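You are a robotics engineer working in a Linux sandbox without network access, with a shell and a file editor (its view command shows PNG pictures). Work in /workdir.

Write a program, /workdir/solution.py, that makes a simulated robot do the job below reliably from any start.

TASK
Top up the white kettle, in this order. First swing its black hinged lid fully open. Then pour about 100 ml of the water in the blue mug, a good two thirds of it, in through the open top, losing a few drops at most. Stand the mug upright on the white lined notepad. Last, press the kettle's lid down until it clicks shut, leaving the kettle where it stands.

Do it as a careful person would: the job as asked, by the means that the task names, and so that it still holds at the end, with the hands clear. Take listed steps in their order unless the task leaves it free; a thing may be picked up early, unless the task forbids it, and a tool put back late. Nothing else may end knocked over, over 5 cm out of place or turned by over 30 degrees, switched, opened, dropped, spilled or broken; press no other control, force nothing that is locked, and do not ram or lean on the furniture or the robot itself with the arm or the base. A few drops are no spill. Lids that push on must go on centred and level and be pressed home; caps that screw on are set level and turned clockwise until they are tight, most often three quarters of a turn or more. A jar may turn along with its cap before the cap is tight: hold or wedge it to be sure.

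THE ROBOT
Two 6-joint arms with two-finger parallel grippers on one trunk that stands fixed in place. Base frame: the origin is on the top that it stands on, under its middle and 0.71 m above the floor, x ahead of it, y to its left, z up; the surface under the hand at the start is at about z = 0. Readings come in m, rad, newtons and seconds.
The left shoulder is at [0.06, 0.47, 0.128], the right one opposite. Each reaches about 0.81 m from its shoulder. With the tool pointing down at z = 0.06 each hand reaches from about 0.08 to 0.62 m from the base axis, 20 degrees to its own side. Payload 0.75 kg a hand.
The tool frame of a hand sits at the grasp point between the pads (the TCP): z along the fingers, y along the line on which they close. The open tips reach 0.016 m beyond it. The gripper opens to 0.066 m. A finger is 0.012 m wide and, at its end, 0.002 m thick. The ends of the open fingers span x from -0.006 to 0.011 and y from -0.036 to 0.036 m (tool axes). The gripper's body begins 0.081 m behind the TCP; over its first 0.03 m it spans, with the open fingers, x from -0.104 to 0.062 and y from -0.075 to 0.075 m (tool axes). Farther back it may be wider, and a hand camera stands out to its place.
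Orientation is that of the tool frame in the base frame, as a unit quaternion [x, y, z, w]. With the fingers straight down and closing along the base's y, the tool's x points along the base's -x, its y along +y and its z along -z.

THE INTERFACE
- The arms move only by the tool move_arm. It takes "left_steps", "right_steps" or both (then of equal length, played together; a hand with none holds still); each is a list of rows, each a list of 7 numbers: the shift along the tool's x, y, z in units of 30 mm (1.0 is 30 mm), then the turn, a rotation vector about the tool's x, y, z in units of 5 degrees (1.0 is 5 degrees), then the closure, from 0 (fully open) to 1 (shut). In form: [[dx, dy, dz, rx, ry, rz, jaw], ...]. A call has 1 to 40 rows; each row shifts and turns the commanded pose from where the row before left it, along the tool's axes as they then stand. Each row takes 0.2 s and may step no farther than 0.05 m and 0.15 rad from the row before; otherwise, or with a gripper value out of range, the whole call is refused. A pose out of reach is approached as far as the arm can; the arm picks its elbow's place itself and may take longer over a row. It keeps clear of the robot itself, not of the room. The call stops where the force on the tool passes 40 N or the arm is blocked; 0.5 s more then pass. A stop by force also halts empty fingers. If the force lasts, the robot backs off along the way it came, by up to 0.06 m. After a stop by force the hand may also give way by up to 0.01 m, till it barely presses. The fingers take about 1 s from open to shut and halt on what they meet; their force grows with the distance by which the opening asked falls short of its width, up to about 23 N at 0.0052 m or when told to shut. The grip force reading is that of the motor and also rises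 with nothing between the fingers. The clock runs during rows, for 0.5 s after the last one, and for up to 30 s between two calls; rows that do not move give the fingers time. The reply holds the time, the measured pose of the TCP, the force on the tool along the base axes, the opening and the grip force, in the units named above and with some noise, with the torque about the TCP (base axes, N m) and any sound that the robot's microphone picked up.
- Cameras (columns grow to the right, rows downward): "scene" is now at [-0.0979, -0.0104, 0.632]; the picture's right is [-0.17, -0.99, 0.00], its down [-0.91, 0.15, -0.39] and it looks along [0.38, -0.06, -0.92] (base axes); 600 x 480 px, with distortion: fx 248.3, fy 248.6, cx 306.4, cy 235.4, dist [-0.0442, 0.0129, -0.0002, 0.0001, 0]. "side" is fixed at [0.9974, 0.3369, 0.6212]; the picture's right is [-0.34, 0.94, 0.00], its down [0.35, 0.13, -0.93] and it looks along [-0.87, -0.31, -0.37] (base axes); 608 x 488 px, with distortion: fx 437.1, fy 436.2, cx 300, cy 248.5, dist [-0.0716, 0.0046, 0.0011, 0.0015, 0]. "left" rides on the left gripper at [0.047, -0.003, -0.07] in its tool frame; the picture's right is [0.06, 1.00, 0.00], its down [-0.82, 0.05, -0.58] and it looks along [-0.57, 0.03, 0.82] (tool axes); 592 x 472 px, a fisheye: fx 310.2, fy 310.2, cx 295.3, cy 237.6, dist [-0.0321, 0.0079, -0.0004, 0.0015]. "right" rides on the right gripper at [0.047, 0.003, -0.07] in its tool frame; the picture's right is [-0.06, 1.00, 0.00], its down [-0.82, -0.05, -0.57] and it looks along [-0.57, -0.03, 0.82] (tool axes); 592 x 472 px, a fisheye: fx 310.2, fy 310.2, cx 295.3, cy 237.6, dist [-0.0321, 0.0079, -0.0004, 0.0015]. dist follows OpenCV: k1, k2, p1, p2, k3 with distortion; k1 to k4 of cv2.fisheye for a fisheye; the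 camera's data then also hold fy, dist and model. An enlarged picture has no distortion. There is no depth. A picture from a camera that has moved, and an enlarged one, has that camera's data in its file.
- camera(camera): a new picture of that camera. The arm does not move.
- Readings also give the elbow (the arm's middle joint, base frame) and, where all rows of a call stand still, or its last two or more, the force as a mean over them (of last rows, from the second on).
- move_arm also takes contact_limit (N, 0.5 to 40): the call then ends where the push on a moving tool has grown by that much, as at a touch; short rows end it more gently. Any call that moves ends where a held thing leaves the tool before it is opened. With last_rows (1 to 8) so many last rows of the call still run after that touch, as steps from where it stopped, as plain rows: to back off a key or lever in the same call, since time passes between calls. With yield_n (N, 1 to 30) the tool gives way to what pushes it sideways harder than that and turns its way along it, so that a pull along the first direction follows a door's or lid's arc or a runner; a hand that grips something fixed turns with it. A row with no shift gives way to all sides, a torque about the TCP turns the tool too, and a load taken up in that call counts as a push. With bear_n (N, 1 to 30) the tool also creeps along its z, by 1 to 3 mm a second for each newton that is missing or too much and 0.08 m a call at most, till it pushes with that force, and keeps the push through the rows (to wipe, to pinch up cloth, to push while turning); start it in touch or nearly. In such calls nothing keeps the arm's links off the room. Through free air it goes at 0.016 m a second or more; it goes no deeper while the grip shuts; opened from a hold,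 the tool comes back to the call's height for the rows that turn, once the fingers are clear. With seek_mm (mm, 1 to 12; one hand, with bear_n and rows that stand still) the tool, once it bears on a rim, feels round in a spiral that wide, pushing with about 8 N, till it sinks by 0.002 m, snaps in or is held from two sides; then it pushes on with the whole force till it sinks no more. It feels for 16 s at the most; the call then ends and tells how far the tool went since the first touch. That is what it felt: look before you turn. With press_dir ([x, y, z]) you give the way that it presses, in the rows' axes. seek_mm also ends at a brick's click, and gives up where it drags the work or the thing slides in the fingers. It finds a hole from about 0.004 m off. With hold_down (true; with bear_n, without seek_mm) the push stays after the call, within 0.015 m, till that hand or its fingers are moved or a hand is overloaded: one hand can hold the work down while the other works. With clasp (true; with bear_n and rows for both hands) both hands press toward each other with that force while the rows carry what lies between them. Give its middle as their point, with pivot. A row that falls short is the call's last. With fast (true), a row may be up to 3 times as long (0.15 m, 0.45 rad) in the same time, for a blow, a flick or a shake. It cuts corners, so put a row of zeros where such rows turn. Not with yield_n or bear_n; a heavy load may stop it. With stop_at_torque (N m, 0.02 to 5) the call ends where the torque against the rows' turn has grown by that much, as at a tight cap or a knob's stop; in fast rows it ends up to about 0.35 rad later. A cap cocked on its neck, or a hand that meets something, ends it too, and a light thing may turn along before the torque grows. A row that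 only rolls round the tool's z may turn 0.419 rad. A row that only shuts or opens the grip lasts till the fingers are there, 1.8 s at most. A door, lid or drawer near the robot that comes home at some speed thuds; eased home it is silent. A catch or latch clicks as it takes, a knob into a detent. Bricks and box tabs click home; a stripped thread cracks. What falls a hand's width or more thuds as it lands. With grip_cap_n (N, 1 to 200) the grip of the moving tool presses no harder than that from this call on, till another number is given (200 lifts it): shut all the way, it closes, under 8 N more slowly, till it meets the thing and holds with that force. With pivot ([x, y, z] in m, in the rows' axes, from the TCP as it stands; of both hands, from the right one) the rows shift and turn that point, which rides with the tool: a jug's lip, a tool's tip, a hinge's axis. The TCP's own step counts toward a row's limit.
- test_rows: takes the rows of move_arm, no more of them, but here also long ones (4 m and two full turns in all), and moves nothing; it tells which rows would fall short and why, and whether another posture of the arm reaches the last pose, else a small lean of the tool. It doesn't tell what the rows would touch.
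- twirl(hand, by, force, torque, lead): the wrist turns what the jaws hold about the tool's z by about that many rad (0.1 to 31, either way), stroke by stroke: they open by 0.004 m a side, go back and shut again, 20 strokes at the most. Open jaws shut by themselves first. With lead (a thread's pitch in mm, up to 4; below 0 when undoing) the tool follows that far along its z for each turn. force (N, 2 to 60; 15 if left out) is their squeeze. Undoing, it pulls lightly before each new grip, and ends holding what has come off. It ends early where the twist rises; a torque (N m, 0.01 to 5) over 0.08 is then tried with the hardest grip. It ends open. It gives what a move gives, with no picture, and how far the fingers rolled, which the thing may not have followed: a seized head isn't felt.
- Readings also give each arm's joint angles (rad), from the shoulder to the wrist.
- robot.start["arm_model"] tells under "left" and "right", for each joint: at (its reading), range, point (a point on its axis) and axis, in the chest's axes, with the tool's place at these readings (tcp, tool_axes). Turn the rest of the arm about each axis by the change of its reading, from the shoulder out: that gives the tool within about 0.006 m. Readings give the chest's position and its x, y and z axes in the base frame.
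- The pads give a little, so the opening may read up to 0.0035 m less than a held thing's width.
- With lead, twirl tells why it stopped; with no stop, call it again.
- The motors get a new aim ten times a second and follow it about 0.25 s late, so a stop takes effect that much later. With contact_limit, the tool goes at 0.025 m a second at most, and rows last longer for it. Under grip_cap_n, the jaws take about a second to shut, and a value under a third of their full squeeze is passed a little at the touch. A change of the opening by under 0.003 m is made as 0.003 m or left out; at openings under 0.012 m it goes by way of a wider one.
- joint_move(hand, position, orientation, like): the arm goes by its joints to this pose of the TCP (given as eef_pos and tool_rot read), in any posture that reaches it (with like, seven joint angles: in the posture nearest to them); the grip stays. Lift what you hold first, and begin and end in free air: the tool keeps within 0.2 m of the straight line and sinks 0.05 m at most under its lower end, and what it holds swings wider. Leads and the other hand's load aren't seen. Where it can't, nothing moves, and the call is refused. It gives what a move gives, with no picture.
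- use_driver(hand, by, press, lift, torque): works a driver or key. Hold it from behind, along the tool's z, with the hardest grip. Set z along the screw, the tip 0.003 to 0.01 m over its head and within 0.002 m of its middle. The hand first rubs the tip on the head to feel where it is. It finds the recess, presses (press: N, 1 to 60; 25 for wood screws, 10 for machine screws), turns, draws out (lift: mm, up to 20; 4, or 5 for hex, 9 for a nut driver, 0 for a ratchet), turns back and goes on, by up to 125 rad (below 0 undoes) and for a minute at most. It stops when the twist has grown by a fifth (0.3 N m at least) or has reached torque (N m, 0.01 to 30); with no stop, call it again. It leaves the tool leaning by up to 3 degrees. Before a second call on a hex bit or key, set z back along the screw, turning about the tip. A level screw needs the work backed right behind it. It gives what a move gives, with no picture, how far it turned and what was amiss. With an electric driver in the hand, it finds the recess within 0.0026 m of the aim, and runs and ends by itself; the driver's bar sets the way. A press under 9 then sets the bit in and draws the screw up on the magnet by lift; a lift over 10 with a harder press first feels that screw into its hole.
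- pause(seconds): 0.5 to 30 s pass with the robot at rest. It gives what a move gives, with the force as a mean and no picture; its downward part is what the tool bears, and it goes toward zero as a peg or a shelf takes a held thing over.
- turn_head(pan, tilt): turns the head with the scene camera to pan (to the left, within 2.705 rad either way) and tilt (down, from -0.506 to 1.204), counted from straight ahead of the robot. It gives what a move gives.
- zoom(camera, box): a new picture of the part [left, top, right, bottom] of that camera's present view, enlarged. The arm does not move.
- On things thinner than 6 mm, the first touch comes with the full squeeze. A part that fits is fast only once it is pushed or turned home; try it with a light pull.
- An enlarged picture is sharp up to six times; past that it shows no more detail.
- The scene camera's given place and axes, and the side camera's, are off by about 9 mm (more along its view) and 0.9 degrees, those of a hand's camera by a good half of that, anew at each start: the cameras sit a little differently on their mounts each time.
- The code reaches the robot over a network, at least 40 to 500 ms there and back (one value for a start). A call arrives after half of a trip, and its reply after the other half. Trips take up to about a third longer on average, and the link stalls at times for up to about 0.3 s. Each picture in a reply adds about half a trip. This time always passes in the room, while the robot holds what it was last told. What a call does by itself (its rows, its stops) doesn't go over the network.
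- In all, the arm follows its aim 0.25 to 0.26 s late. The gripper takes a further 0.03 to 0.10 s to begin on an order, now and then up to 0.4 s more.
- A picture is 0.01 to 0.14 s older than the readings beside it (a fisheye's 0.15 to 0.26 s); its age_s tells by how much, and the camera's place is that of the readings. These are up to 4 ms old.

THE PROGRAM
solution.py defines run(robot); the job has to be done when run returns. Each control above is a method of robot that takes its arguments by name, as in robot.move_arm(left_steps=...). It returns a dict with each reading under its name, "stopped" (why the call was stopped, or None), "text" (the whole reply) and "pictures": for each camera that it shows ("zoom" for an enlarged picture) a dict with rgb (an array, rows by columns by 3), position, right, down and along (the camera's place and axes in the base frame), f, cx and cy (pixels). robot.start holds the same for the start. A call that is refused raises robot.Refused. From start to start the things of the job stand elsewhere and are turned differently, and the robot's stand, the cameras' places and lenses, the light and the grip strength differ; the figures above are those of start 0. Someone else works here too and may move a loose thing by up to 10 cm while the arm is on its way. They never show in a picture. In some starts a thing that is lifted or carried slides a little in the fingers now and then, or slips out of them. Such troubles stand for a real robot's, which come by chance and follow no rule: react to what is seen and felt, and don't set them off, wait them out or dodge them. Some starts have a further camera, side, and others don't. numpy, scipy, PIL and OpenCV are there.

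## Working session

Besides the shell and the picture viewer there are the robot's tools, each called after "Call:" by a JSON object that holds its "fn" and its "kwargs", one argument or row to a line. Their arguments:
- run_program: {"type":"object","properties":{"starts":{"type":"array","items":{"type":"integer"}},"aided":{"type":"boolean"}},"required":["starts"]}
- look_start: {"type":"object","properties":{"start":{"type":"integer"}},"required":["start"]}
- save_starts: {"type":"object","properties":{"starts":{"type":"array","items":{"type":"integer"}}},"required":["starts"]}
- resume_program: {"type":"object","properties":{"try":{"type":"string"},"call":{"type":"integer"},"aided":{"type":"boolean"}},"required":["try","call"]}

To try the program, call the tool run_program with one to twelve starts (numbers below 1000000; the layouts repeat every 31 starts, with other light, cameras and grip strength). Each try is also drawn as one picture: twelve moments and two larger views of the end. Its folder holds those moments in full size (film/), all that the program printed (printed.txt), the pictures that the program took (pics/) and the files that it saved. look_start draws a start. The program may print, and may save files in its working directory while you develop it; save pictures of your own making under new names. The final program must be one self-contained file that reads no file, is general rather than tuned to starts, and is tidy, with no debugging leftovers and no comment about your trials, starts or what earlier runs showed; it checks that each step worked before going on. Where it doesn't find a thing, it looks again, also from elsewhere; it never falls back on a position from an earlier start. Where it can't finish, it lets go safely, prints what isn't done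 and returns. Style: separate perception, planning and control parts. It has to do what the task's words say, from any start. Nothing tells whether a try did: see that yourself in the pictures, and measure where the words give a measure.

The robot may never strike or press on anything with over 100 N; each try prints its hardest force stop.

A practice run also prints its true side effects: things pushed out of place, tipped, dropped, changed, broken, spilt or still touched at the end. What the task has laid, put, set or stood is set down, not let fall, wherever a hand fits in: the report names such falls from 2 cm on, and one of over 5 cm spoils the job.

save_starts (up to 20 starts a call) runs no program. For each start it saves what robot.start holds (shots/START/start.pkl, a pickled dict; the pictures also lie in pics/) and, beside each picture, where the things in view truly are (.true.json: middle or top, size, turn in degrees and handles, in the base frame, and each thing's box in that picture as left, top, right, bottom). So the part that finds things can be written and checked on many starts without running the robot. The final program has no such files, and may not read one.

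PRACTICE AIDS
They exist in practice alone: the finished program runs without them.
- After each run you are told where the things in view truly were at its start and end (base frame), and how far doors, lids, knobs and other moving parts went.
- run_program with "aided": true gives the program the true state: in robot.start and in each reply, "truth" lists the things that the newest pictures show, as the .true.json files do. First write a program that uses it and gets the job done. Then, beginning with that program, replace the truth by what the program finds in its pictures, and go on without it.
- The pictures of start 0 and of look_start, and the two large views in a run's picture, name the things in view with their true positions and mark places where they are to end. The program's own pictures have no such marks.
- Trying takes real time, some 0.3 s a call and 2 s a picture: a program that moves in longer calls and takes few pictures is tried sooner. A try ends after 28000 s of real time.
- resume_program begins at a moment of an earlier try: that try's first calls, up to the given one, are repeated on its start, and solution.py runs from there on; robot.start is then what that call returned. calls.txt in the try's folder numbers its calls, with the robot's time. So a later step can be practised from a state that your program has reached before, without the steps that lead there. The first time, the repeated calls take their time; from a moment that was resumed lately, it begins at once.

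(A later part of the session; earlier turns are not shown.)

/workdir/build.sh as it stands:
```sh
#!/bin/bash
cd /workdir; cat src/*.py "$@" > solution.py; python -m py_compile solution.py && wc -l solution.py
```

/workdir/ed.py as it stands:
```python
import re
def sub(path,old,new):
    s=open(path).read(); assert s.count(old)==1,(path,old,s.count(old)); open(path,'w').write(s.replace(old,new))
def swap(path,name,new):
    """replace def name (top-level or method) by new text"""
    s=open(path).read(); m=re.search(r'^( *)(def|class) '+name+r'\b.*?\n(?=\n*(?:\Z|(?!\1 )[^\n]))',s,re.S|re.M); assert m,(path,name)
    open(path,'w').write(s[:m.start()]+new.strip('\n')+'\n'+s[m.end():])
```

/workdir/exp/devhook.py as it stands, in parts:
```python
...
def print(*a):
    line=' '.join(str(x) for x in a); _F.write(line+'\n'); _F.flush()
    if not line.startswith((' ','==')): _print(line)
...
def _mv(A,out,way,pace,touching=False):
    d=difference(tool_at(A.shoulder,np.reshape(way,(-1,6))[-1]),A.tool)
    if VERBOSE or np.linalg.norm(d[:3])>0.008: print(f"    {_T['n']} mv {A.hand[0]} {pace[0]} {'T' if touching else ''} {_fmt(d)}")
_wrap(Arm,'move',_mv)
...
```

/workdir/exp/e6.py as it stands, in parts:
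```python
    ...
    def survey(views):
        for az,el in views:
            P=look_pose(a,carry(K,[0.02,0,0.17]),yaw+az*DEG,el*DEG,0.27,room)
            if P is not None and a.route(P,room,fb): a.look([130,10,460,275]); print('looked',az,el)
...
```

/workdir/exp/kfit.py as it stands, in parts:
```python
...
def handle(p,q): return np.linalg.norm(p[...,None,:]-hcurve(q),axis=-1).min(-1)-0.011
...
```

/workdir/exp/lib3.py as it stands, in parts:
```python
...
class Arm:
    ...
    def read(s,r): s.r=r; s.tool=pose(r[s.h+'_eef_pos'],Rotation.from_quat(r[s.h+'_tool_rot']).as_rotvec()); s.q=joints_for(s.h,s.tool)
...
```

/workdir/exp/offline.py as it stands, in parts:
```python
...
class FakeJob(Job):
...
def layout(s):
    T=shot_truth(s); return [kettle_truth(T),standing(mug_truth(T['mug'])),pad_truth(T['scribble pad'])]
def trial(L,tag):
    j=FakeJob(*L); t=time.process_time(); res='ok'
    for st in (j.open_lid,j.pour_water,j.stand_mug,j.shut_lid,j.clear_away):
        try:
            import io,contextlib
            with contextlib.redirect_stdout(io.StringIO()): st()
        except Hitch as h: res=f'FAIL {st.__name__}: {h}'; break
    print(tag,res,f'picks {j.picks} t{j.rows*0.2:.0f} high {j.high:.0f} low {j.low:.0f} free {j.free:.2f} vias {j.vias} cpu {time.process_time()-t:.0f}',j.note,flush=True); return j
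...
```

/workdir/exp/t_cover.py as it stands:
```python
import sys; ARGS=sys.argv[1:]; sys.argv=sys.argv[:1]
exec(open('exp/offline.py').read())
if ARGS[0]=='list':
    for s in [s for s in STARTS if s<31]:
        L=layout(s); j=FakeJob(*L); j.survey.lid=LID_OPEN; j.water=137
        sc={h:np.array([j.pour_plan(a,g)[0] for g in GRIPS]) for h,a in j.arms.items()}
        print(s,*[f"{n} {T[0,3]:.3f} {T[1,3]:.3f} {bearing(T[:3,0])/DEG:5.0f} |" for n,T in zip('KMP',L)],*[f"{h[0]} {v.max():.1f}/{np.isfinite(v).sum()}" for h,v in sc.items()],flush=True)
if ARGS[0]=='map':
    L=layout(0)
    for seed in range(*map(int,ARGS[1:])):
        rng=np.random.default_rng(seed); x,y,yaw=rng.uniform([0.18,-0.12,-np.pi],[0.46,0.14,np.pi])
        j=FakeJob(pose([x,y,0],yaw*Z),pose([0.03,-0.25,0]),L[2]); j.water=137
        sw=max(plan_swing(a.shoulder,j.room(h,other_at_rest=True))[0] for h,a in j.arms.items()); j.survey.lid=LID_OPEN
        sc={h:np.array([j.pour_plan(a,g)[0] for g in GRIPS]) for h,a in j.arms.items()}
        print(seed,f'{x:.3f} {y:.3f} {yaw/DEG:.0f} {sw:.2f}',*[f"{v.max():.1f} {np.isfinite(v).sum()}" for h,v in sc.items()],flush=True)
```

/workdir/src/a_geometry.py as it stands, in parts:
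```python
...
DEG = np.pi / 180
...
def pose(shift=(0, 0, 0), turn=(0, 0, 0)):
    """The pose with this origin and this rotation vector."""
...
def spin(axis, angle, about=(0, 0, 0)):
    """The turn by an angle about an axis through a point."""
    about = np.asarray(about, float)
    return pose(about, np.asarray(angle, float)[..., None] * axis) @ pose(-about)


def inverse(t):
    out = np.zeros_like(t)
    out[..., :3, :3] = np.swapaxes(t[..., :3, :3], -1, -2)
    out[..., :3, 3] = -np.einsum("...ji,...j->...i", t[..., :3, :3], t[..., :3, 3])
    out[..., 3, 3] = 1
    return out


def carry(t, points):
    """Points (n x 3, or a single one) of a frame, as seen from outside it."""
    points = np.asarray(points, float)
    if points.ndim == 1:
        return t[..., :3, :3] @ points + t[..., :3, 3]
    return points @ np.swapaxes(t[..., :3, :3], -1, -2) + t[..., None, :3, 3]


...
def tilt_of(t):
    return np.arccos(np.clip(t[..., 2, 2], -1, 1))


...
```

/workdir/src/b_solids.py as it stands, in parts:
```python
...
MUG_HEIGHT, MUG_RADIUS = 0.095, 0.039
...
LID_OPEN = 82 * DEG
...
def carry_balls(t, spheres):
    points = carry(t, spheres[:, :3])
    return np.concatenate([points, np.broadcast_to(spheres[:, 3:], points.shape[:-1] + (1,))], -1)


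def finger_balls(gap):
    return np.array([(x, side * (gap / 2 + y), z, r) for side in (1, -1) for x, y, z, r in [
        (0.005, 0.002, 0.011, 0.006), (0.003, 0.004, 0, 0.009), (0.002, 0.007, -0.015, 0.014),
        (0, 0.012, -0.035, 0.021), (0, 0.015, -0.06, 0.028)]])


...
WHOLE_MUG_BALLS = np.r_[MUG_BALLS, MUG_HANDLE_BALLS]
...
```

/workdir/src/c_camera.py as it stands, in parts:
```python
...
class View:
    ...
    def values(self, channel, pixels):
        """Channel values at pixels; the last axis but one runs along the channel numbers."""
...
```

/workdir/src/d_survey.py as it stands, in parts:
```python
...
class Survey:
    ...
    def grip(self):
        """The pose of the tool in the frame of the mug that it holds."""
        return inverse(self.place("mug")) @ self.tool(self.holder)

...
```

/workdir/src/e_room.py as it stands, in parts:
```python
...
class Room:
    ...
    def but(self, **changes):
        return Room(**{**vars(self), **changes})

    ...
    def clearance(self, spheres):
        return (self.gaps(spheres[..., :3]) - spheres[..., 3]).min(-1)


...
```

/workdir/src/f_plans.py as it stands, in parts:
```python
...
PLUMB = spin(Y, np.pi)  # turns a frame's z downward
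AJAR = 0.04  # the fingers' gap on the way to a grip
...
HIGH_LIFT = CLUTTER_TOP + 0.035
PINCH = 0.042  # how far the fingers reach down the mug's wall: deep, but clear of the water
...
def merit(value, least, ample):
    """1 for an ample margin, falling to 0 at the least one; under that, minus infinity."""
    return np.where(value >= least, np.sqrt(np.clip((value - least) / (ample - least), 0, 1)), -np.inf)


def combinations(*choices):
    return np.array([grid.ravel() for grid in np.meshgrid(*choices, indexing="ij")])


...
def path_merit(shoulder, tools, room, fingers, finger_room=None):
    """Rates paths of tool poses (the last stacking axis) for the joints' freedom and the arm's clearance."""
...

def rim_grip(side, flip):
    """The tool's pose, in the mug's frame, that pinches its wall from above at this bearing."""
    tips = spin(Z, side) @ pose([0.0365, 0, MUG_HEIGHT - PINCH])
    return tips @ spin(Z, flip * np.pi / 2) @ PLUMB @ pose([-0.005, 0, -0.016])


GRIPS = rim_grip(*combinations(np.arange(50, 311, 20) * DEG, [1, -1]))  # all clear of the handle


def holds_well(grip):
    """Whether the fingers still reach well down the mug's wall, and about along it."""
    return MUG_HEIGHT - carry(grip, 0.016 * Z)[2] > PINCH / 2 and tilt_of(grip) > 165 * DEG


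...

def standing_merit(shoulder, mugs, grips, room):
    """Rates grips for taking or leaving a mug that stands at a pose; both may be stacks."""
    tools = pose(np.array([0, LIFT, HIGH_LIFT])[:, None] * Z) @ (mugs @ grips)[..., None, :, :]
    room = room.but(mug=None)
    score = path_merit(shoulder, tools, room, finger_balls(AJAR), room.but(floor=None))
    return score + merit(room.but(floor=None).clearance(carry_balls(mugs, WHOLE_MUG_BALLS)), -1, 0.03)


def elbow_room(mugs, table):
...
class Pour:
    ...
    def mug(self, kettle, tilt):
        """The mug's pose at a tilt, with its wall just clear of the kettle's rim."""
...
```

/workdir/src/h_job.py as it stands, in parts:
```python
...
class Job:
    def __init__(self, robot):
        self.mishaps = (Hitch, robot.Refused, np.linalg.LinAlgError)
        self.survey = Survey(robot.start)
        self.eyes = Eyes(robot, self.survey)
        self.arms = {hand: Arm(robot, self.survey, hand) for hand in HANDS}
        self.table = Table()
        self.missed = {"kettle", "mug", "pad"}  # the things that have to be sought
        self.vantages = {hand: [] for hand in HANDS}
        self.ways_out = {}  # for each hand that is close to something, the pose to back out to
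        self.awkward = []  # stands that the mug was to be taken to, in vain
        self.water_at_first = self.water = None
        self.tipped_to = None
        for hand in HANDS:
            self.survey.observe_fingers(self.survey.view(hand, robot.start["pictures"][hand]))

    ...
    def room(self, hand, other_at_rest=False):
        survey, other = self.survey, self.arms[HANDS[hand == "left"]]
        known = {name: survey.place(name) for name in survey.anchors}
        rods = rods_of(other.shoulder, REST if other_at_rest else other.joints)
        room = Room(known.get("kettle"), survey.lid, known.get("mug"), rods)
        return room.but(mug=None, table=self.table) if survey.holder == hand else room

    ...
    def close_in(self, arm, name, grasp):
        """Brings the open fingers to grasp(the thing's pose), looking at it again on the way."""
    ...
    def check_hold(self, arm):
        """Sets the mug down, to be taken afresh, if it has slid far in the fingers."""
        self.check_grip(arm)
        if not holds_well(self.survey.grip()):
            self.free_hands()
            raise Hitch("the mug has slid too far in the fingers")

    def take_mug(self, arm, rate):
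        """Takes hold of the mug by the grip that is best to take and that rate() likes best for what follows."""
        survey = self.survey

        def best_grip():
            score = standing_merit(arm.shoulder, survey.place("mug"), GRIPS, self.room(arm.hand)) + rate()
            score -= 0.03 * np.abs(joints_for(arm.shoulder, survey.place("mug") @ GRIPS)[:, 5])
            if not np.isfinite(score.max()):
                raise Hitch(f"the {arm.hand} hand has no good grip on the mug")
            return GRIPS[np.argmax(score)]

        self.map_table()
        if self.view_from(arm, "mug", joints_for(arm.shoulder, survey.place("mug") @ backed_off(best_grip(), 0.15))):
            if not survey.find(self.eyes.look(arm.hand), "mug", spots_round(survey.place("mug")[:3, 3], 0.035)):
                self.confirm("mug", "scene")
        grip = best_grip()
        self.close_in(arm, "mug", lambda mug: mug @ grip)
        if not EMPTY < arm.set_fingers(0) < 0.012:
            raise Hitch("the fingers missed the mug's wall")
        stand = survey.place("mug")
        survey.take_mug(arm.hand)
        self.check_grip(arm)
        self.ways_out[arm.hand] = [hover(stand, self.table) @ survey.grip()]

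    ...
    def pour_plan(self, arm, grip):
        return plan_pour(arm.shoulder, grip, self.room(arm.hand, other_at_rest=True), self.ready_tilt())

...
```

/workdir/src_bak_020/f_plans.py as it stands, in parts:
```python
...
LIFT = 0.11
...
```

```bash
cd /workdir && sort exp/routes/f0.txt exp/routes/f1.txt
```

```text
0.375 -0.038 -136.0 | -30:   -   - | -20: 3.1   - | -12: 2.8   - | 12: 2.6   - | 20: 2.8   - | 30: 3.2   -
0.379 -0.021 -170.0 | -30: 2.6 2.3 | -20: 3.0 2.7 | -12: 2.6 2.1 | 12: 2.7 2.4 | 20: 3.0 2.7 | 30: 2.9   -
0.399 -0.03 -149.0 | -30: 2.2   - | -20: 2.6   - | -12: 2.9   - | 12: 2.8   - | 20: 3.0   - | 30: 3.2   -
0.415 0.033 140.0 | -30:   - 2.2 | -20:   - 2.6 | -12:   - 2.6 | 12:   - 2.5 | 20:   - 2.7 | 30:   - 3.1
0.421 -0.019 179.0 | -30:   - 2.0 | -20:   - 2.5 | -12:   - 1.7 | 12:   - 2.1 | 20:   - 2.5 | 30:   -   -
0.422 0.102 112.0 | -30:   - 2.6 | -20: 2.1 2.3 | -12:   -   - | 12: 2.4   - | 20: 1.8 2.1 | 30:   -   -
0.43 0.015 64.0 | -30: 2.4 3.6 | -20: 2.9 3.0 | -12: 2.5 2.6 | 12: 2.6 2.5 | 20: 2.9 3.0 | 30: 2.7 3.3
0.438 0.065 91.0 | -30:   - 3.1 | -20: 2.5 2.7 | -12:   - 1.7 | 12: 2.1 2.3 | 20: 2.4 2.6 | 30:   - 2.8
0.438 0.096 152.0 | -30:   -   - | -20:   -   - | -12:   -   - | 12: 2.2   - | 20:   -   - | 30:   -   -
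0.439 0.11 143.0 | -30:   -   - | -20:   -   - | -12:   -   - | 12:   -   - | 20:   -   - | 30:   -   -
0.441 0.013 77.0 | -30:   - 3.6 | -20: 1.9 3.2 | -12:   - 2.9 | 12:   - 2.8 | 20: 1.9 3.0 | 30:   - 3.2
0.442 -0.066 174.0 | -30:   - 2.7 | -20:   - 3.0 | -12:   - 2.5 | 12:   - 2.7 | 20:   - 3.0 | 30:   - 2.6
0.442 0.084 108.0 | -30:   - 2.7 | -20:   - 2.5 | -12:   -   - | 12: 2.1 1.8 | 20:   - 2.3 | 30:   -   -
0.444 -0.034 167.0 | -30:   - 2.6 | -20:   - 2.8 | -12:   - 2.4 | 12:   - 2.5 | 20:   - 2.9 | 30:   - 2.5
0.444 -0.04 -88.0 | -30: 3.3   - | -20: 3.0   - | -12: 2.6   - | 12: 2.7   - | 20: 2.8 1.7 | 30: 3.1   -
0.444 0.013 171.0 | -30:   -   - | -20:   -   - | -12:   -   - | 12:   -   - | 20:   - 1.8 | 30:   -   -
0.444 0.016 -156.0 | -30: 2.3   - | -20: 3.0   - | -12: 2.7   - | 12: 2.8   - | 20: 3.1   - | 30: 3.0   -
0.446 0.136 157.0 | -30:   -   - | -20: 2.0   - | -12:   -   - | 12: 2.5   - | 20:   -   - | 30:   -   -
0.448 0.07 115.0 | -30:   - 2.7 | -20:   - 2.7 | -12:   - 1.8 | 12:   - 2.2 | 20:   - 2.3 | 30:   -   -
0.448 0.079 163.0 | -30:   -   - | -20:   -   - | -12:   -   - | 12: 2.0   - | 20:   -   - | 30:   -   -
0.45 0.016 149.0 | -30:   -   - | -20:   - 2.7 | -12:   - 2.4 | 12:   - 2.5 | 20:   - 2.5 | 30:   - 2.8
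0.453 0.013 -50.0 | -30: 3.5   - | -20: 2.9 2.6 | -12:   - 2.3 | 12: 2.2 2.3 | 20: 2.9 2.4 | 30: 3.4 2.6
0.455 -0.109 -136.0 | -30:   -   - | -20:   -   - | -12:   -   - | 12:   -   - | 20:   -   - | 30:   -   -
0.455 0.036 108.0 | -30:   - 3.3 | -20:   - 3.0 | -12:   - 2.8 | 12:   - 2.8 | 20:   - 2.7 | 30:   -   -
0.456 0.12 117.0 | -30:   -   - | -20:   -   - | -12:   -   - | 12: 2.4   - | 20:   -   - | 30:   -   -
0.459 0.069 97.0 | -30:   - 2.8 | -20:   - 2.4 | -12:   -   - | 12:   - 1.6 | 20:   - 2.3 | 30:   - 2.5
```

```bash
cd /workdir && python - <<'E'
from ed import *
swap('src/f_plans.py','rim_grip','''
def rim_grip(side, flip, lean):
    """The tool's pose, in the mug's frame, that pinches its wall from above at this bearing, leaning along it."""
    middle = spin(Z, side) @ pose([0.0365, 0, MUG_HEIGHT - PINCH / 2])
    return middle @ spin(Z, flip * np.pi / 2) @ PLUMB @ spin(Y, lean) @ pose([-0.005, 0, PINCH / 2 - 0.016])
''')
sub('src/f_plans.py','''GRIPS = rim_grip(*combinations(np.arange(50, 311, 20) * DEG, [1, -1]))  # all clear of the handle
''','''# All grips are clear of the handle. A leaning one reaches farther, and still lets the camera see into the mug.
GRIPS = rim_grip(*combinations(np.arange(50, 311, 20) * DEG, [1, -1], [0, 15 * DEG]))
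''')
swap('src/f_plans.py','holds_well','''
def holds_well(grip, taken):
    """Whether the fingers still reach well down the mug's wall, and about at the angle at which they took it."""
    return MUG_HEIGHT - carry(grip, 0.016 * Z)[2] > PINCH / 2 and tilt_of(inverse(taken) @ grip) < 15 * DEG
''')
E
cat >> exp/t_cover.py <<'E'
if ARGS[0]=='lean':
    for s in [s for s in STARTS if s<31][int(ARGS[1])::2]:
        L=layout(s); j=FakeJob(*L); j.survey.lid=LID_OPEN; j.water=137
        sc={h:np.array([j.pour_plan(a,g)[0] for g in GRIPS]) for h,a in j.arms.items()}
        st={h:standing_merit(a.shoulder,L[1],GRIPS,j.room(h,other_at_rest=True)) for h,a in j.arms.items()}
        print(s,*[f"{h[0]} pour {v[0::2].max():.1f} {v[1::2].max():.1f} direct {(v+st[h])[0::2].max():.1f} {(v+st[h])[1::2].max():.1f} |" for h,v in sc.items()],flush=True)
if ARGS[0]=='far':
    D=np.r_[np.loadtxt('exp/routes/m0.txt'),np.loadtxt('exp/routes/m1.txt')]; B=D[np.isinf(np.maximum(D[:,5],D[:,7]))]; L=layout(0)
    for _,x,y,yaw,*_ in B[int(ARGS[1])::2]:
        j=FakeJob(pose([x,y,0],yaw*DEG*Z),pose([0.03,-0.25,0]),L[2]); j.water=137; j.survey.lid=LID_OPEN
        print(x,y,yaw,*[f"{max(j.pour_plan(a,g)[0] for g in GRIPS[1::2]):.1f}" for a in j.arms.values()],flush=True)
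E
export OMP_NUM_THREADS=1; (python exp/t_cover.py lean 0; python exp/t_cover.py far 0) > exp/routes/f0.txt & (python exp/t_cover.py lean 1; python exp/t_cover.py far 1) > exp/routes/f1.txt; wait; sort -n exp/routes/f0.txt exp/routes/f1.txt
```

```text
0 l pour 2.7 2.6 direct -inf -inf | r pour 3.4 3.6 direct 6.7 6.9 |
0.375 -0.038 -136.0 2.8 1.7
0.379 -0.021 -170.0 2.9 2.5
0.399 -0.03 -149.0 2.9 1.7
0.415 0.033 140.0 -inf 2.6
0.421 -0.019 179.0 -inf 2.3
0.422 0.102 112.0 2.2 2.0
0.43 0.015 64.0 2.8 2.8
0.438 0.065 91.0 2.3 2.5
0.438 0.096 152.0 2.1 -inf
0.439 0.11 143.0 1.9 -inf
0.441 0.013 77.0 -inf 2.9
0.442 -0.066 174.0 -inf 2.9
0.442 0.084 108.0 1.9 2.2
0.444 -0.034 167.0 -inf 2.8
0.444 -0.04 -88.0 2.7 -inf
0.444 0.013 171.0 -inf -inf
0.444 0.016 -156.0 2.9 -inf
0.446 0.136 157.0 2.3 -inf
0.448 0.07 115.0 -inf 2.4
0.448 0.079 163.0 1.8 -inf
0.45 0.016 149.0 -inf 2.5
0.453 0.013 -50.0 2.5 2.5
0.455 -0.109 -136.0 -inf -inf
0.455 0.036 108.0 -inf 2.8
0.456 0.12 117.0 2.1 -inf
0.459 0.069 97.0 -inf 2.2
1 l pour 3.4 3.3 direct -inf -inf | r pour -inf -inf direct -inf -inf |
2 l pour 3.1 3.4 direct -inf -inf | r pour -inf -inf direct -inf -inf |
4 l pour 3.4 3.6 direct -inf -inf | r pour 3.5 3.6 direct 6.8 6.9 |
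5 l pour 2.9 3.5 direct -inf -inf | r pour 2.1 3.1 direct 5.4 6.4 |
6 l pour -inf 2.7 direct -inf -inf | r pour 2.6 3.2 direct 5.9 6.5 |
7 l pour 2.8 3.4 direct -inf -inf | r pour 3.2 3.6 direct 6.5 6.9 |
9 l pour 2.9 3.3 direct -inf -inf | r pour -inf -inf direct -inf -inf |
10 l pour -inf 2.7 direct -inf -inf | r pour 3.5 3.6 direct 6.8 6.9 |
11 l pour -inf 1.6 direct -inf -inf | r pour 3.4 3.4 direct 6.7 6.7 |
12 l pour 3.0 3.4 direct -inf -inf | r pour 3.4 3.2 direct 6.7 6.5 |
13 l pour 3.4 3.2 direct -inf -inf | r pour 3.1 3.4 direct 6.4 6.7 |
14 l pour 3.5 3.6 direct -inf -inf | r pour -inf -inf direct -inf -inf |
15 l pour 3.4 3.6 direct 6.7 6.9 | r pour -inf 2.1 direct -inf 5.3 |
16 l pour 3.4 3.0 direct -inf -inf | r pour -inf -inf direct -inf -inf |
17 l pour 3.1 3.4 direct -inf -inf | r pour 2.6 2.7 direct 5.9 6.0 |
18 l pour -inf -inf direct -inf -inf | r pour 3.4 3.6 direct 6.5 6.9 |
19 l pour 3.4 3.0 direct -inf -inf | r pour -inf -inf direct -inf -inf |
20 l pour 2.5 3.1 direct -inf -inf | r pour 3.2 3.6 direct 6.5 6.9 |
21 l pour 3.4 3.6 direct -inf 5.9 | r pour -inf -inf direct -inf -inf |
22 l pour 3.5 3.6 direct -inf -inf | r pour 3.4 3.6 direct 6.7 6.9 |
23 l pour 3.4 3.2 direct -inf -inf | r pour 3.0 3.4 direct 6.3 6.7 |
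24 l pour 3.5 3.6 direct -inf -inf | r pour 3.2 3.5 direct 6.5 6.8 |
25 l pour -inf 2.5 direct -inf -inf | r pour 3.4 3.3 direct 6.7 6.6 |
26 l pour 3.3 3.0 direct -inf -inf | r pour -inf -inf direct -inf -inf |
27 l pour 3.1 3.6 direct -inf -inf | r pour 3.2 3.6 direct 6.5 6.9 |
28 l pour 3.5 3.6 direct -inf -inf | r pour 1.6 3.0 direct 4.9 6.3 |
30 l pour 2.9 3.4 direct -inf -inf | r pour 3.2 3.6 direct 6.5 6.9 |
```

```bash
cd /workdir && python - <<'E'
from ed import *
swap('src/f_plans.py','standing_merit','''
def standing_merit(shoulder, mugs, grips, room):
    """Rates grips for taking or leaving a mug that stands at a pose; both may be stacks. Plumb grips come first."""
    tools = pose(np.array([0, LIFT, HIGH_LIFT])[:, None] * Z) @ (mugs @ grips)[..., None, :, :]
    room = room.but(mug=None)
    score = path_merit(shoulder, tools, room, finger_balls(AJAR), room.but(floor=None)) - 2.5 * tilt_of(grips @ PLUMB)
    return score + merit(room.but(floor=None).clearance(carry_balls(mugs, WHOLE_MUG_BALLS)), -1, 0.03)
''')
sub('src/h_job.py','holds_well(self.survey.grip())','holds_well(self.survey.grip(), self.grip_taken)')
sub('src/h_job.py','''        grip = best_grip()
        self.close_in(arm, "mug", lambda mug: mug @ grip)
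''','''        self.grip_taken = best_grip()
        self.close_in(arm, "mug", lambda mug: mug @ self.grip_taken)
''')
sub('src/h_job.py','''        self.tipped_to = None
        for hand''','''        self.grip_taken = self.tipped_to = None
        for hand''')
E
cat > exp/force_lean.py <<'E'
GRIPS=GRIPS[1::2]
E
sed -i 's/{pace\[0\]} /{np.ravel(pace)[0]} /' exp/devhook.py
./build.sh exp/devhook.py exp/force_lean.py; OMP_NUM_THREADS=1 timeout 300 python - <<'E'
import sys; sys.argv=sys.argv[:1]
exec(open('exp/offline.py').read())
for s in (2,5,28,21): trial(layout(s),s)
E
```

```text
2054 solution.py
2 ok picks 3 t199 high 25 low 38 free 0.15 vias 4 cpu 16  lidr(180,-40,-10) pourl3.1 lidr(180,-40,-10)
5 ok picks 1 t129 high 23 low 13 free 0.09 vias 3 cpu 6  lidl(150,-30,-30) pourr3.1 lidl(150,-30,-30)
28 ok picks 1 t113 high 16 low 12 free 0.07 vias 3 cpu 8  lidl(210,20,20) pourr3.0 lidl(210,20,20)
21 ok picks 2 t135 high 14 low 20 free 0.11 vias 1 cpu 14  lidl(285,-80,-90) pourl3.6 lidl(285,-80,-90)
```

Call:
{"fn": "run_program", "kwargs": {
  "starts": [115,128,125,100,126,37],
  "aided": true
}}

```text
start 115: the program ran to its end; ended at 205 s after 99 calls; force stops 0; side effects: none; picture: runs/034_start115/film.png
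truly, at the start (base frame, m): kettle lid middle [0.219, -0.012, 0.199], turned to -0.0 degrees (shut 0.0, open 82.0); mug middle [0.068, -0.214, 0.048], turned -46.0 degrees; kettle middle [0.238, 0.008, 0.098], turned 47.0 degrees; scribble pad middle [0.269, -0.346, 0.005], turned -7.0 degrees; thick black marker middle [0.332, 0.503, 0.008], turned -97.0 degrees; long double marker cap middle [0.302, 0.483, 0.006], turned 81.0 degrees; broad pen nib middle [0.276, 0.466, 0.004], turned to 0.0 degrees (shut 0.0, open 2.0); grey twin-tip pen middle [0.337, 0.456, 0.004], turned -100.0 degrees; peach gel pen middle [0.346, 0.465, 0.005], turned -99.0 degrees; black sign pen middle [0.357, 0.439, 0.005], turned -99.0 degrees; black double marker middle [0.367, 0.472, 0.005], turned -99.0 degrees; olive gel pen middle [0.333, 0.529, 0.004], turned -94.0 degrees; black brush pen middle [0.373, 0.484, 0.005], turned -98.0 degrees; frosted gel pen middle [0.3, 0.381, 0.004], turned -97.0 degrees; grey rollerball pen middle [0.334, 0.565, 0.005], turned -92.0 degrees; aqua click pen middle [0.399, 0.506, 0.005], turned -104.0 degrees
truly, at the end (base frame, m): kettle lid middle [0.218, -0.012, 0.199], turned to -0.0 degrees (shut 0.0, open 82.0); mug middle [0.27, -0.328, 0.058], turned 118.0 degrees; kettle middle [0.238, 0.008, 0.098], turned 46.0 degrees; scribble pad middle [0.269, -0.346, 0.005], turned -7.0 degrees; long double marker cap middle [0.302, 0.483, 0.006], turned 81.0 degrees; thick black marker middle [0.332, 0.503, 0.008], turned -97.0 degrees; grey twin-tip pen middle [0.337, 0.456, 0.004], turned -100.0 degrees; peach gel pen middle [0.346, 0.465, 0.005], turned -99.0 degrees; black sign pen middle [0.357, 0.439, 0.005], turned -99.0 degrees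; black double marker middle [0.367, 0.472, 0.005], turned -99.0 degrees; black brush pen middle [0.373, 0.484, 0.005], turned -98.0 degrees; wooden pen tray middle [0.285, -0.55, 0.012], turned 0.0 degrees; olive gel pen middle [0.333, 0.529, 0.004], turned -94.0 degrees; frosted gel pen middle [0.3, 0.381, 0.004], turned -97.0 degrees; grey rollerball pen middle [0.334, 0.565, 0.005], turned -92.0 degrees; aqua click pen middle [0.399, 0.506, 0.005], turned -104.0 degrees
truly, parts that move: kettle lid turns from 0 (shut) to 82 (open) degrees: -0 at the start, -0 to 82 on the way, -0 at the end; broad pen nib turns from 0 (shut) to 2 (open) degrees: 0 at the start, 0 to 0 on the way, 0 at the end; kettle switch turns from 0 (shut) to 14 (open) degrees: -0 at the start, -0 to -0 on the way, 0 at the end; right table drawer slides from 0 (shut) to 280 (open) mm: 0 at the start, 0 to 0 on the way, 0 at the end
poured about 99 of 135 ml
Done.
clock 201.9 cpu 34.991581127

start 128: the program ran to its end; ended at 181 s after 95 calls; force stops 0; side effects: none; picture: runs/034_start128/film.png
truly, at the start (base frame, m): kettle lid middle [0.231, 0.014, 0.199], turned to -0.0 degrees (shut 0.0, open 82.0); mug middle [0.018, -0.126, 0.048], turned 91.0 degrees; kettle middle [0.254, -0.002, 0.098], turned -36.0 degrees; scribble pad middle [0.225, -0.301, 0.005], turned 5.0 degrees; grey twin marker middle [0.324, 0.426, 0.011], turned -88.0 degrees; wooden pen tray middle [0.285, -0.45, 0.012], turned 0.0 degrees; short grey twin marker cap middle [0.26, 0.424, 0.011], turned 92.0 degrees; blue gel pen middle [0.29, 0.414, 0.009], turned -89.0 degrees; frosted gel pen middle [0.3, 0.481, 0.004], turned -97.0 degrees; long grey twin marker cap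 middle [0.363, 0.427, 0.012], turned -88.0 degrees; white gel pen middle [0.286, 0.456, 0.004], turned -90.0 degrees; black charcoal pencil middle [0.308, 0.441, 0.004], turned -88.0 degrees; red twin marker middle [0.323, 0.432, 0.005], turned -88.0 degrees; white gel pen cap middle [0.34, 0.456, 0.004], turned -90.0 degrees; blue gel pen cap middle [0.35, 0.416, 0.009], turned -89.0 degrees; red gel pen middle [0.293, 0.42, 0.004], turned -88.0 degrees
truly, at the end (base frame, m): kettle lid middle [0.231, 0.013, 0.199], turned to -0.0 degrees (shut 0.0, open 82.0); mug middle [0.25, -0.298, 0.058], turned 1.0 degrees; kettle middle [0.254, -0.004, 0.098], turned -36.0 degrees; scribble pad middle [0.225, -0.301, 0.005], turned 5.0 degrees; grey twin marker middle [0.324, 0.426, 0.011], turned -88.0 degrees; short grey twin marker cap middle [0.26, 0.424, 0.011], turned 92.0 degrees; blue gel pen middle [0.29, 0.414, 0.009], turned -89.0 degrees; frosted gel pen middle [0.3, 0.481, 0.004], turned -97.0 degrees; wooden pen tray middle [0.285, -0.45, 0.012], turned 0.0 degrees; long grey twin marker cap middle [0.363, 0.427, 0.012], turned -88.0 degrees; white gel pen middle [0.286, 0.456, 0.004], turned -90.0 degrees; black charcoal pencil middle [0.308, 0.441, 0.004], turned -88.0 degrees; red twin marker middle [0.323, 0.432, 0.005], turned -88.0 degrees; white gel pen cap middle [0.34, 0.456, 0.004], turned -90.0 degrees; blue gel pen cap middle [0.35, 0.416, 0.009], turned -89.0 degrees; red gel pen middle [0.293, 0.42, 0.004], turned -88.0 degrees
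truly, parts that move: kettle lid turns from 0 (shut) to 82 (open) degrees: -0 at the start, -0 to 82 on the way, -0 at the end; kettle switch turns from 0 (shut) to 14 (open) degrees: -0 at the start, -0 to -0 on the way, 0 at the end; right table drawer slides from 0 (shut) to 280 (open) mm: 0 at the start, 0 to 0 on the way, 0 at the end
poured about 103 of 132 ml
Done.
clock 178.9 cpu 32.641139523

start 125: the program ran to its end; ended at 316 s after 153 calls; force stops 0; side effects: none; picture: runs/034_start125/film.png
truly, at the start (base frame, m): kettle lid middle [0.318, 0.019, 0.199], turned to -0.0 degrees (shut 0.0, open 82.0); mug middle [0.065, -0.261, 0.048], turned 174.0 degrees; kettle middle [0.309, -0.008, 0.098], turned -108.0 degrees; scribble pad middle [0.256, -0.26, 0.005], turned 163.0 degrees; wooden pen tray middle [0.285, -0.5, 0.012], turned 0.0 degrees; frosted gel pen middle [0.3, 0.431, 0.004], turned -97.0 degrees; grey twin-tip pen middle [0.337, 0.506, 0.004], turned -100.0 degrees; black sign pen middle [0.357, 0.489, 0.005], turned -99.0 degrees; broad pen nib middle [0.276, 0.516, 0.004], turned to 0.0 degrees (shut 0.0, open 2.0); long double marker cap middle [0.302, 0.533, 0.006], turned 81.0 degrees; peach gel pen middle [0.346, 0.515, 0.005], turned -99.0 degrees; thick black marker middle [0.332, 0.553, 0.008], turned -97.0 degrees; white gel pen middle [0.286, 0.406, 0.004], turned -90.0 degrees; grey twin marker middle [0.324, 0.376, 0.011], turned -88.0 degrees; black double marker middle [0.367, 0.522, 0.005], turned -99.0 degrees; white gel pen cap middle [0.34, 0.406, 0.004], turned -90.0 degrees
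truly, at the end (base frame, m): kettle lid middle [0.319, 0.018, 0.199], turned to -0.0 degrees (shut 0.0, open 82.0); mug middle [0.271, -0.25, 0.058], turned 30.0 degrees; kettle middle [0.31, -0.008, 0.098], turned -108.0 degrees; scribble pad middle [0.256, -0.26, 0.005], turned 163.0 degrees; wooden pen tray middle [0.285, -0.5, 0.012], turned 0.0 degrees; frosted gel pen middle [0.3, 0.431, 0.004], turned -97.0 degrees; black sign pen middle [0.357, 0.489, 0.005], turned -99.0 degrees; grey twin-tip pen middle [0.337, 0.506, 0.004], turned -100.0 degrees; grey twin marker middle [0.324, 0.376, 0.011], turned -88.0 degrees; broad pen nib middle [0.276, 0.516, 0.004], turned to 0.0 degrees (shut 0.0, open 2.0); white gel pen middle [0.286, 0.406, 0.004], turned -90.0 degrees; long double marker cap middle [0.302, 0.533, 0.006], turned 81.0 degrees; peach gel pen middle [0.346, 0.515, 0.005], turned -99.0 degrees; white gel pen cap middle [0.34, 0.406, 0.004], turned -90.0 degrees; short grey twin marker cap middle [0.26, 0.374, 0.011], turned 92.0 degrees; black charcoal pencil middle [0.308, 0.391, 0.004], turned -88.0 degrees
truly, parts that move: kettle lid turns from 0 (shut) to 82 (open) degrees: -0 at the start, -0 to 82 on the way, -0 at the end; broad pen nib turns from 0 (shut) to 2 (open) degrees: 0 at the start, 0 to 0 on the way, 0 at the end; kettle switch turns from 0 (shut) to 14 (open) degrees: -0 at the start, -0 to -0 on the way, 0 at the end; right table drawer slides from 0 (shut) to 280 (open) mm: 0 at the start, 0 to 0 on the way, 0 at the end
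poured about 103 of 138 ml
Done.
clock 312.6 cpu 43.122680883

start 100: the program ran to its end; ended at 187 s after 95 calls; force stops 0; side effects: none; picture: runs/034_start100/film.png
truly, at the start (base frame, m): kettle lid middle [0.277, 0.0, 0.199], turned to -0.0 degrees (shut 0.0, open 82.0); mug middle [0.032, -0.201, 0.048], turned 47.0 degrees; kettle middle [0.286, 0.027, 0.098], turned 72.0 degrees; scribble pad middle [0.273, -0.331, 0.005], turned 158.0 degrees; thick black marker middle [0.332, 0.503, 0.008], turned -97.0 degrees; long double marker cap middle [0.302, 0.483, 0.006], turned 81.0 degrees; broad pen nib middle [0.276, 0.466, 0.004], turned to 0.0 degrees (shut 0.0, open 2.0); grey twin-tip pen middle [0.337, 0.456, 0.004], turned -100.0 degrees; peach gel pen middle [0.346, 0.465, 0.005], turned -99.0 degrees; black sign pen middle [0.357, 0.439, 0.005], turned -99.0 degrees; black double marker middle [0.367, 0.472, 0.005], turned -99.0 degrees; black brush pen middle [0.373, 0.484, 0.005], turned -98.0 degrees; olive gel pen middle [0.333, 0.529, 0.004], turned -94.0 degrees; wooden pen tray middle [0.285, -0.55, 0.012], turned 0.0 degrees; frosted gel pen middle [0.3, 0.381, 0.004], turned -97.0 degrees; grey rollerball pen middle [0.334, 0.565, 0.005], turned -92.0 degrees
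truly, at the end (base frame, m): kettle lid middle [0.275, 0.001, 0.199], turned to -0.0 degrees (shut 0.0, open 82.0); mug middle [0.257, -0.325, 0.058], turned 180.0 degrees; kettle middle [0.285, 0.027, 0.098], turned 71.0 degrees; scribble pad middle [0.273, -0.331, 0.005], turned 158.0 degrees; thick black marker middle [0.332, 0.503, 0.008], turned -97.0 degrees; long double marker cap middle [0.302, 0.483, 0.006], turned 81.0 degrees; grey twin-tip pen middle [0.337, 0.456, 0.004], turned -100.0 degrees; peach gel pen middle [0.346, 0.465, 0.005], turned -99.0 degrees; black sign pen middle [0.357, 0.439, 0.005], turned -99.0 degrees; black double marker middle [0.367, 0.472, 0.005], turned -99.0 degrees; olive gel pen middle [0.333, 0.529, 0.004], turned -94.0 degrees; black brush pen middle [0.373, 0.484, 0.005], turned -98.0 degrees; wooden pen tray middle [0.285, -0.55, 0.012], turned 0.0 degrees; grey rollerball pen middle [0.334, 0.565, 0.005], turned -92.0 degrees; frosted gel pen middle [0.3, 0.381, 0.004], turned -97.0 degrees; aqua click pen middle [0.399, 0.506, 0.005], turned -104.0 degrees
truly, parts that move: kettle lid turns from 0 (shut) to 82 (open) degrees: -0 at the start, -0 to 82 on the way, -0 at the end; broad pen nib turns from 0 (shut) to 2 (open) degrees: 0 at the start, 0 to 0 on the way, 0 at the end; kettle switch turns from 0 (shut) to 14 (open) degrees: -0 at the start, -0 to -0 on the way, 0 at the end; right table drawer slides from 0 (shut) to 280 (open) mm: 0 at the start, 0 to 0 on the way, 0 at the end
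poured about 103 of 139 ml
Done.
clock 185.3 cpu 34.044999415

start 126: the program ran to its end; ended at 325 s after 153 calls; force stops 0; side effects: none; picture: runs/034_start126/film.png
truly, at the start (base frame, m): kettle lid middle [0.32, 0.064, 0.199], turned to -0.0 degrees (shut 0.0, open 82.0); mug middle [0.179, -0.322, 0.048], turned -74.0 degrees; kettle middle [0.299, 0.046, 0.098], turned -138.0 degrees; scribble pad middle [0.362, -0.264, 0.005], turned -61.0 degrees; wooden pen tray middle [0.285, -0.5, 0.012], turned 0.0 degrees; frosted gel pen middle [0.3, 0.431, 0.004], turned -97.0 degrees; black sign pen middle [0.357, 0.489, 0.005], turned -99.0 degrees; grey twin-tip pen middle [0.337, 0.506, 0.004], turned -100.0 degrees; broad pen nib middle [0.276, 0.516, 0.004], turned to 0.0 degrees (shut 0.0, open 2.0); long double marker cap middle [0.302, 0.533, 0.006], turned 81.0 degrees; peach gel pen middle [0.346, 0.515, 0.005], turned -99.0 degrees; grey twin marker middle [0.324, 0.376, 0.011], turned -88.0 degrees; white gel pen middle [0.286, 0.406, 0.004], turned -90.0 degrees; white gel pen cap middle [0.34, 0.406, 0.004], turned -90.0 degrees; thick black marker middle [0.332, 0.553, 0.008], turned -97.0 degrees; black double marker middle [0.367, 0.522, 0.005], turned -99.0 degrees
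truly, at the end (base frame, m): kettle lid middle [0.32, 0.064, 0.199], turned to -0.0 degrees (shut 0.0, open 82.0); mug middle [0.355, -0.277, 0.058], turned -120.0 degrees; kettle middle [0.299, 0.046, 0.098], turned -139.0 degrees; scribble pad middle [0.362, -0.264, 0.005], turned -61.0 degrees; wooden pen tray middle [0.285, -0.5, 0.012], turned 0.0 degrees; frosted gel pen middle [0.3, 0.431, 0.004], turned -97.0 degrees; broad pen nib middle [0.276, 0.516, 0.004], turned to 0.0 degrees (shut 0.0, open 2.0); grey twin-tip pen middle [0.337, 0.506, 0.004], turned -100.0 degrees; long double marker cap middle [0.302, 0.533, 0.006], turned 81.0 degrees; black sign pen middle [0.357, 0.489, 0.005], turned -99.0 degrees; peach gel pen middle [0.346, 0.515, 0.005], turned -99.0 degrees; thick black marker middle [0.332, 0.553, 0.008], turned -97.0 degrees; white gel pen middle [0.286, 0.406, 0.004], turned -90.0 degrees; grey twin marker middle [0.324, 0.376, 0.011], turned -88.0 degrees; black double marker middle [0.367, 0.522, 0.005], turned -99.0 degrees; short grey twin marker cap middle [0.26, 0.374, 0.011], turned 92.0 degrees
truly, parts that move: kettle lid turns from 0 (shut) to 82 (open) degrees: -0 at the start, -0 to 82 on the way, -0 at the end; broad pen nib turns from 0 (shut) to 2 (open) degrees: 0 at the start, 0 to 0 on the way, 0 at the end; kettle switch turns from 0 (shut) to 14 (open) degrees: -0 at the start, -0 to -0 on the way, 0 at the end; right table drawer slides from 0 (shut) to 280 (open) mm: 0 at the start, 0 to 0 on the way, 0 at the end
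poured about 101 of 134 ml
Done.
clock 322.3 cpu 43.55493171

start 37: the program ran to its end; ended at 365 s after 173 calls; force stops 0; side effects: none; picture: runs/034_start37/film.png
truly, at the start (base frame, m): kettle lid middle [0.422, -0.02, 0.199], turned to -0.0 degrees (shut 0.0, open 82.0); mug middle [0.086, -0.187, 0.048], turned -89.0 degrees; kettle middle [0.444, -0.003, 0.098], turned 39.0 degrees; scribble pad middle [0.351, -0.276, 0.005], turned 116.0 degrees; thick black marker middle [0.332, 0.503, 0.008], turned -97.0 degrees; long double marker cap middle [0.302, 0.483, 0.006], turned 81.0 degrees; broad pen nib middle [0.276, 0.466, 0.004], turned to 0.0 degrees (shut 0.0, open 2.0); grey twin-tip pen middle [0.337, 0.456, 0.004], turned -100.0 degrees; peach gel pen middle [0.346, 0.465, 0.005], turned -99.0 degrees; black sign pen middle [0.357, 0.439, 0.005], turned -99.0 degrees; black double marker middle [0.367, 0.472, 0.005], turned -99.0 degrees; black brush pen middle [0.373, 0.484, 0.005], turned -98.0 degrees; olive gel pen middle [0.333, 0.529, 0.004], turned -94.0 degrees; wooden pen tray middle [0.285, -0.55, 0.012], turned 0.0 degrees; frosted gel pen middle [0.3, 0.381, 0.004], turned -97.0 degrees; grey rollerball pen middle [0.334, 0.565, 0.005], turned -92.0 degrees
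truly, at the end (base frame, m): kettle lid middle [0.42, -0.021, 0.199], turned to -0.0 degrees (shut 0.0, open 82.0); mug middle [0.347, -0.25, 0.058], turned 131.0 degrees; kettle middle [0.443, -0.005, 0.098], turned 37.0 degrees; scribble pad middle [0.351, -0.276, 0.005], turned 116.0 degrees; thick black marker middle [0.332, 0.503, 0.008], turned -97.0 degrees; long double marker cap middle [0.302, 0.483, 0.006], turned 81.0 degrees; grey twin-tip pen middle [0.337, 0.456, 0.004], turned -100.0 degrees; broad pen nib middle [0.276, 0.466, 0.004], turned to 0.0 degrees (shut 0.0, open 2.0); peach gel pen middle [0.346, 0.465, 0.005], turned -99.0 degrees; black sign pen middle [0.357, 0.439, 0.005], turned -99.0 degrees; black double marker middle [0.367, 0.472, 0.005], turned -99.0 degrees; black brush pen middle [0.373, 0.484, 0.005], turned -98.0 degrees; olive gel pen middle [0.333, 0.529, 0.004], turned -94.0 degrees; frosted gel pen middle [0.3, 0.381, 0.004], turned -97.0 degrees; aqua click pen middle [0.399, 0.506, 0.005], turned -104.0 degrees; grey rollerball pen middle [0.334, 0.565, 0.005], turned -92.0 degrees
truly, parts that move: kettle lid turns from 0 (shut) to 82 (open) degrees: -0 at the start, -0 to 81.9 on the way, -0 at the end; broad pen nib turns from 0 (shut) to 2 (open) degrees: 0 at the start, 0 to 0 on the way, 0 at the end; kettle switch turns from 0 (shut) to 14 (open) degrees: -0 at the start, -0 to -0 on the way, 0 at the end; right table drawer slides from 0 (shut) to 280 (open) mm: 0 at the start, 0 to 0 on the way, 0 at the end
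pour_water: too little water has left the mug
poured about 93 of 138 ml
stand_mug: the mug is not where it was
Done.
clock 363.2 cpu 46.673201443
```

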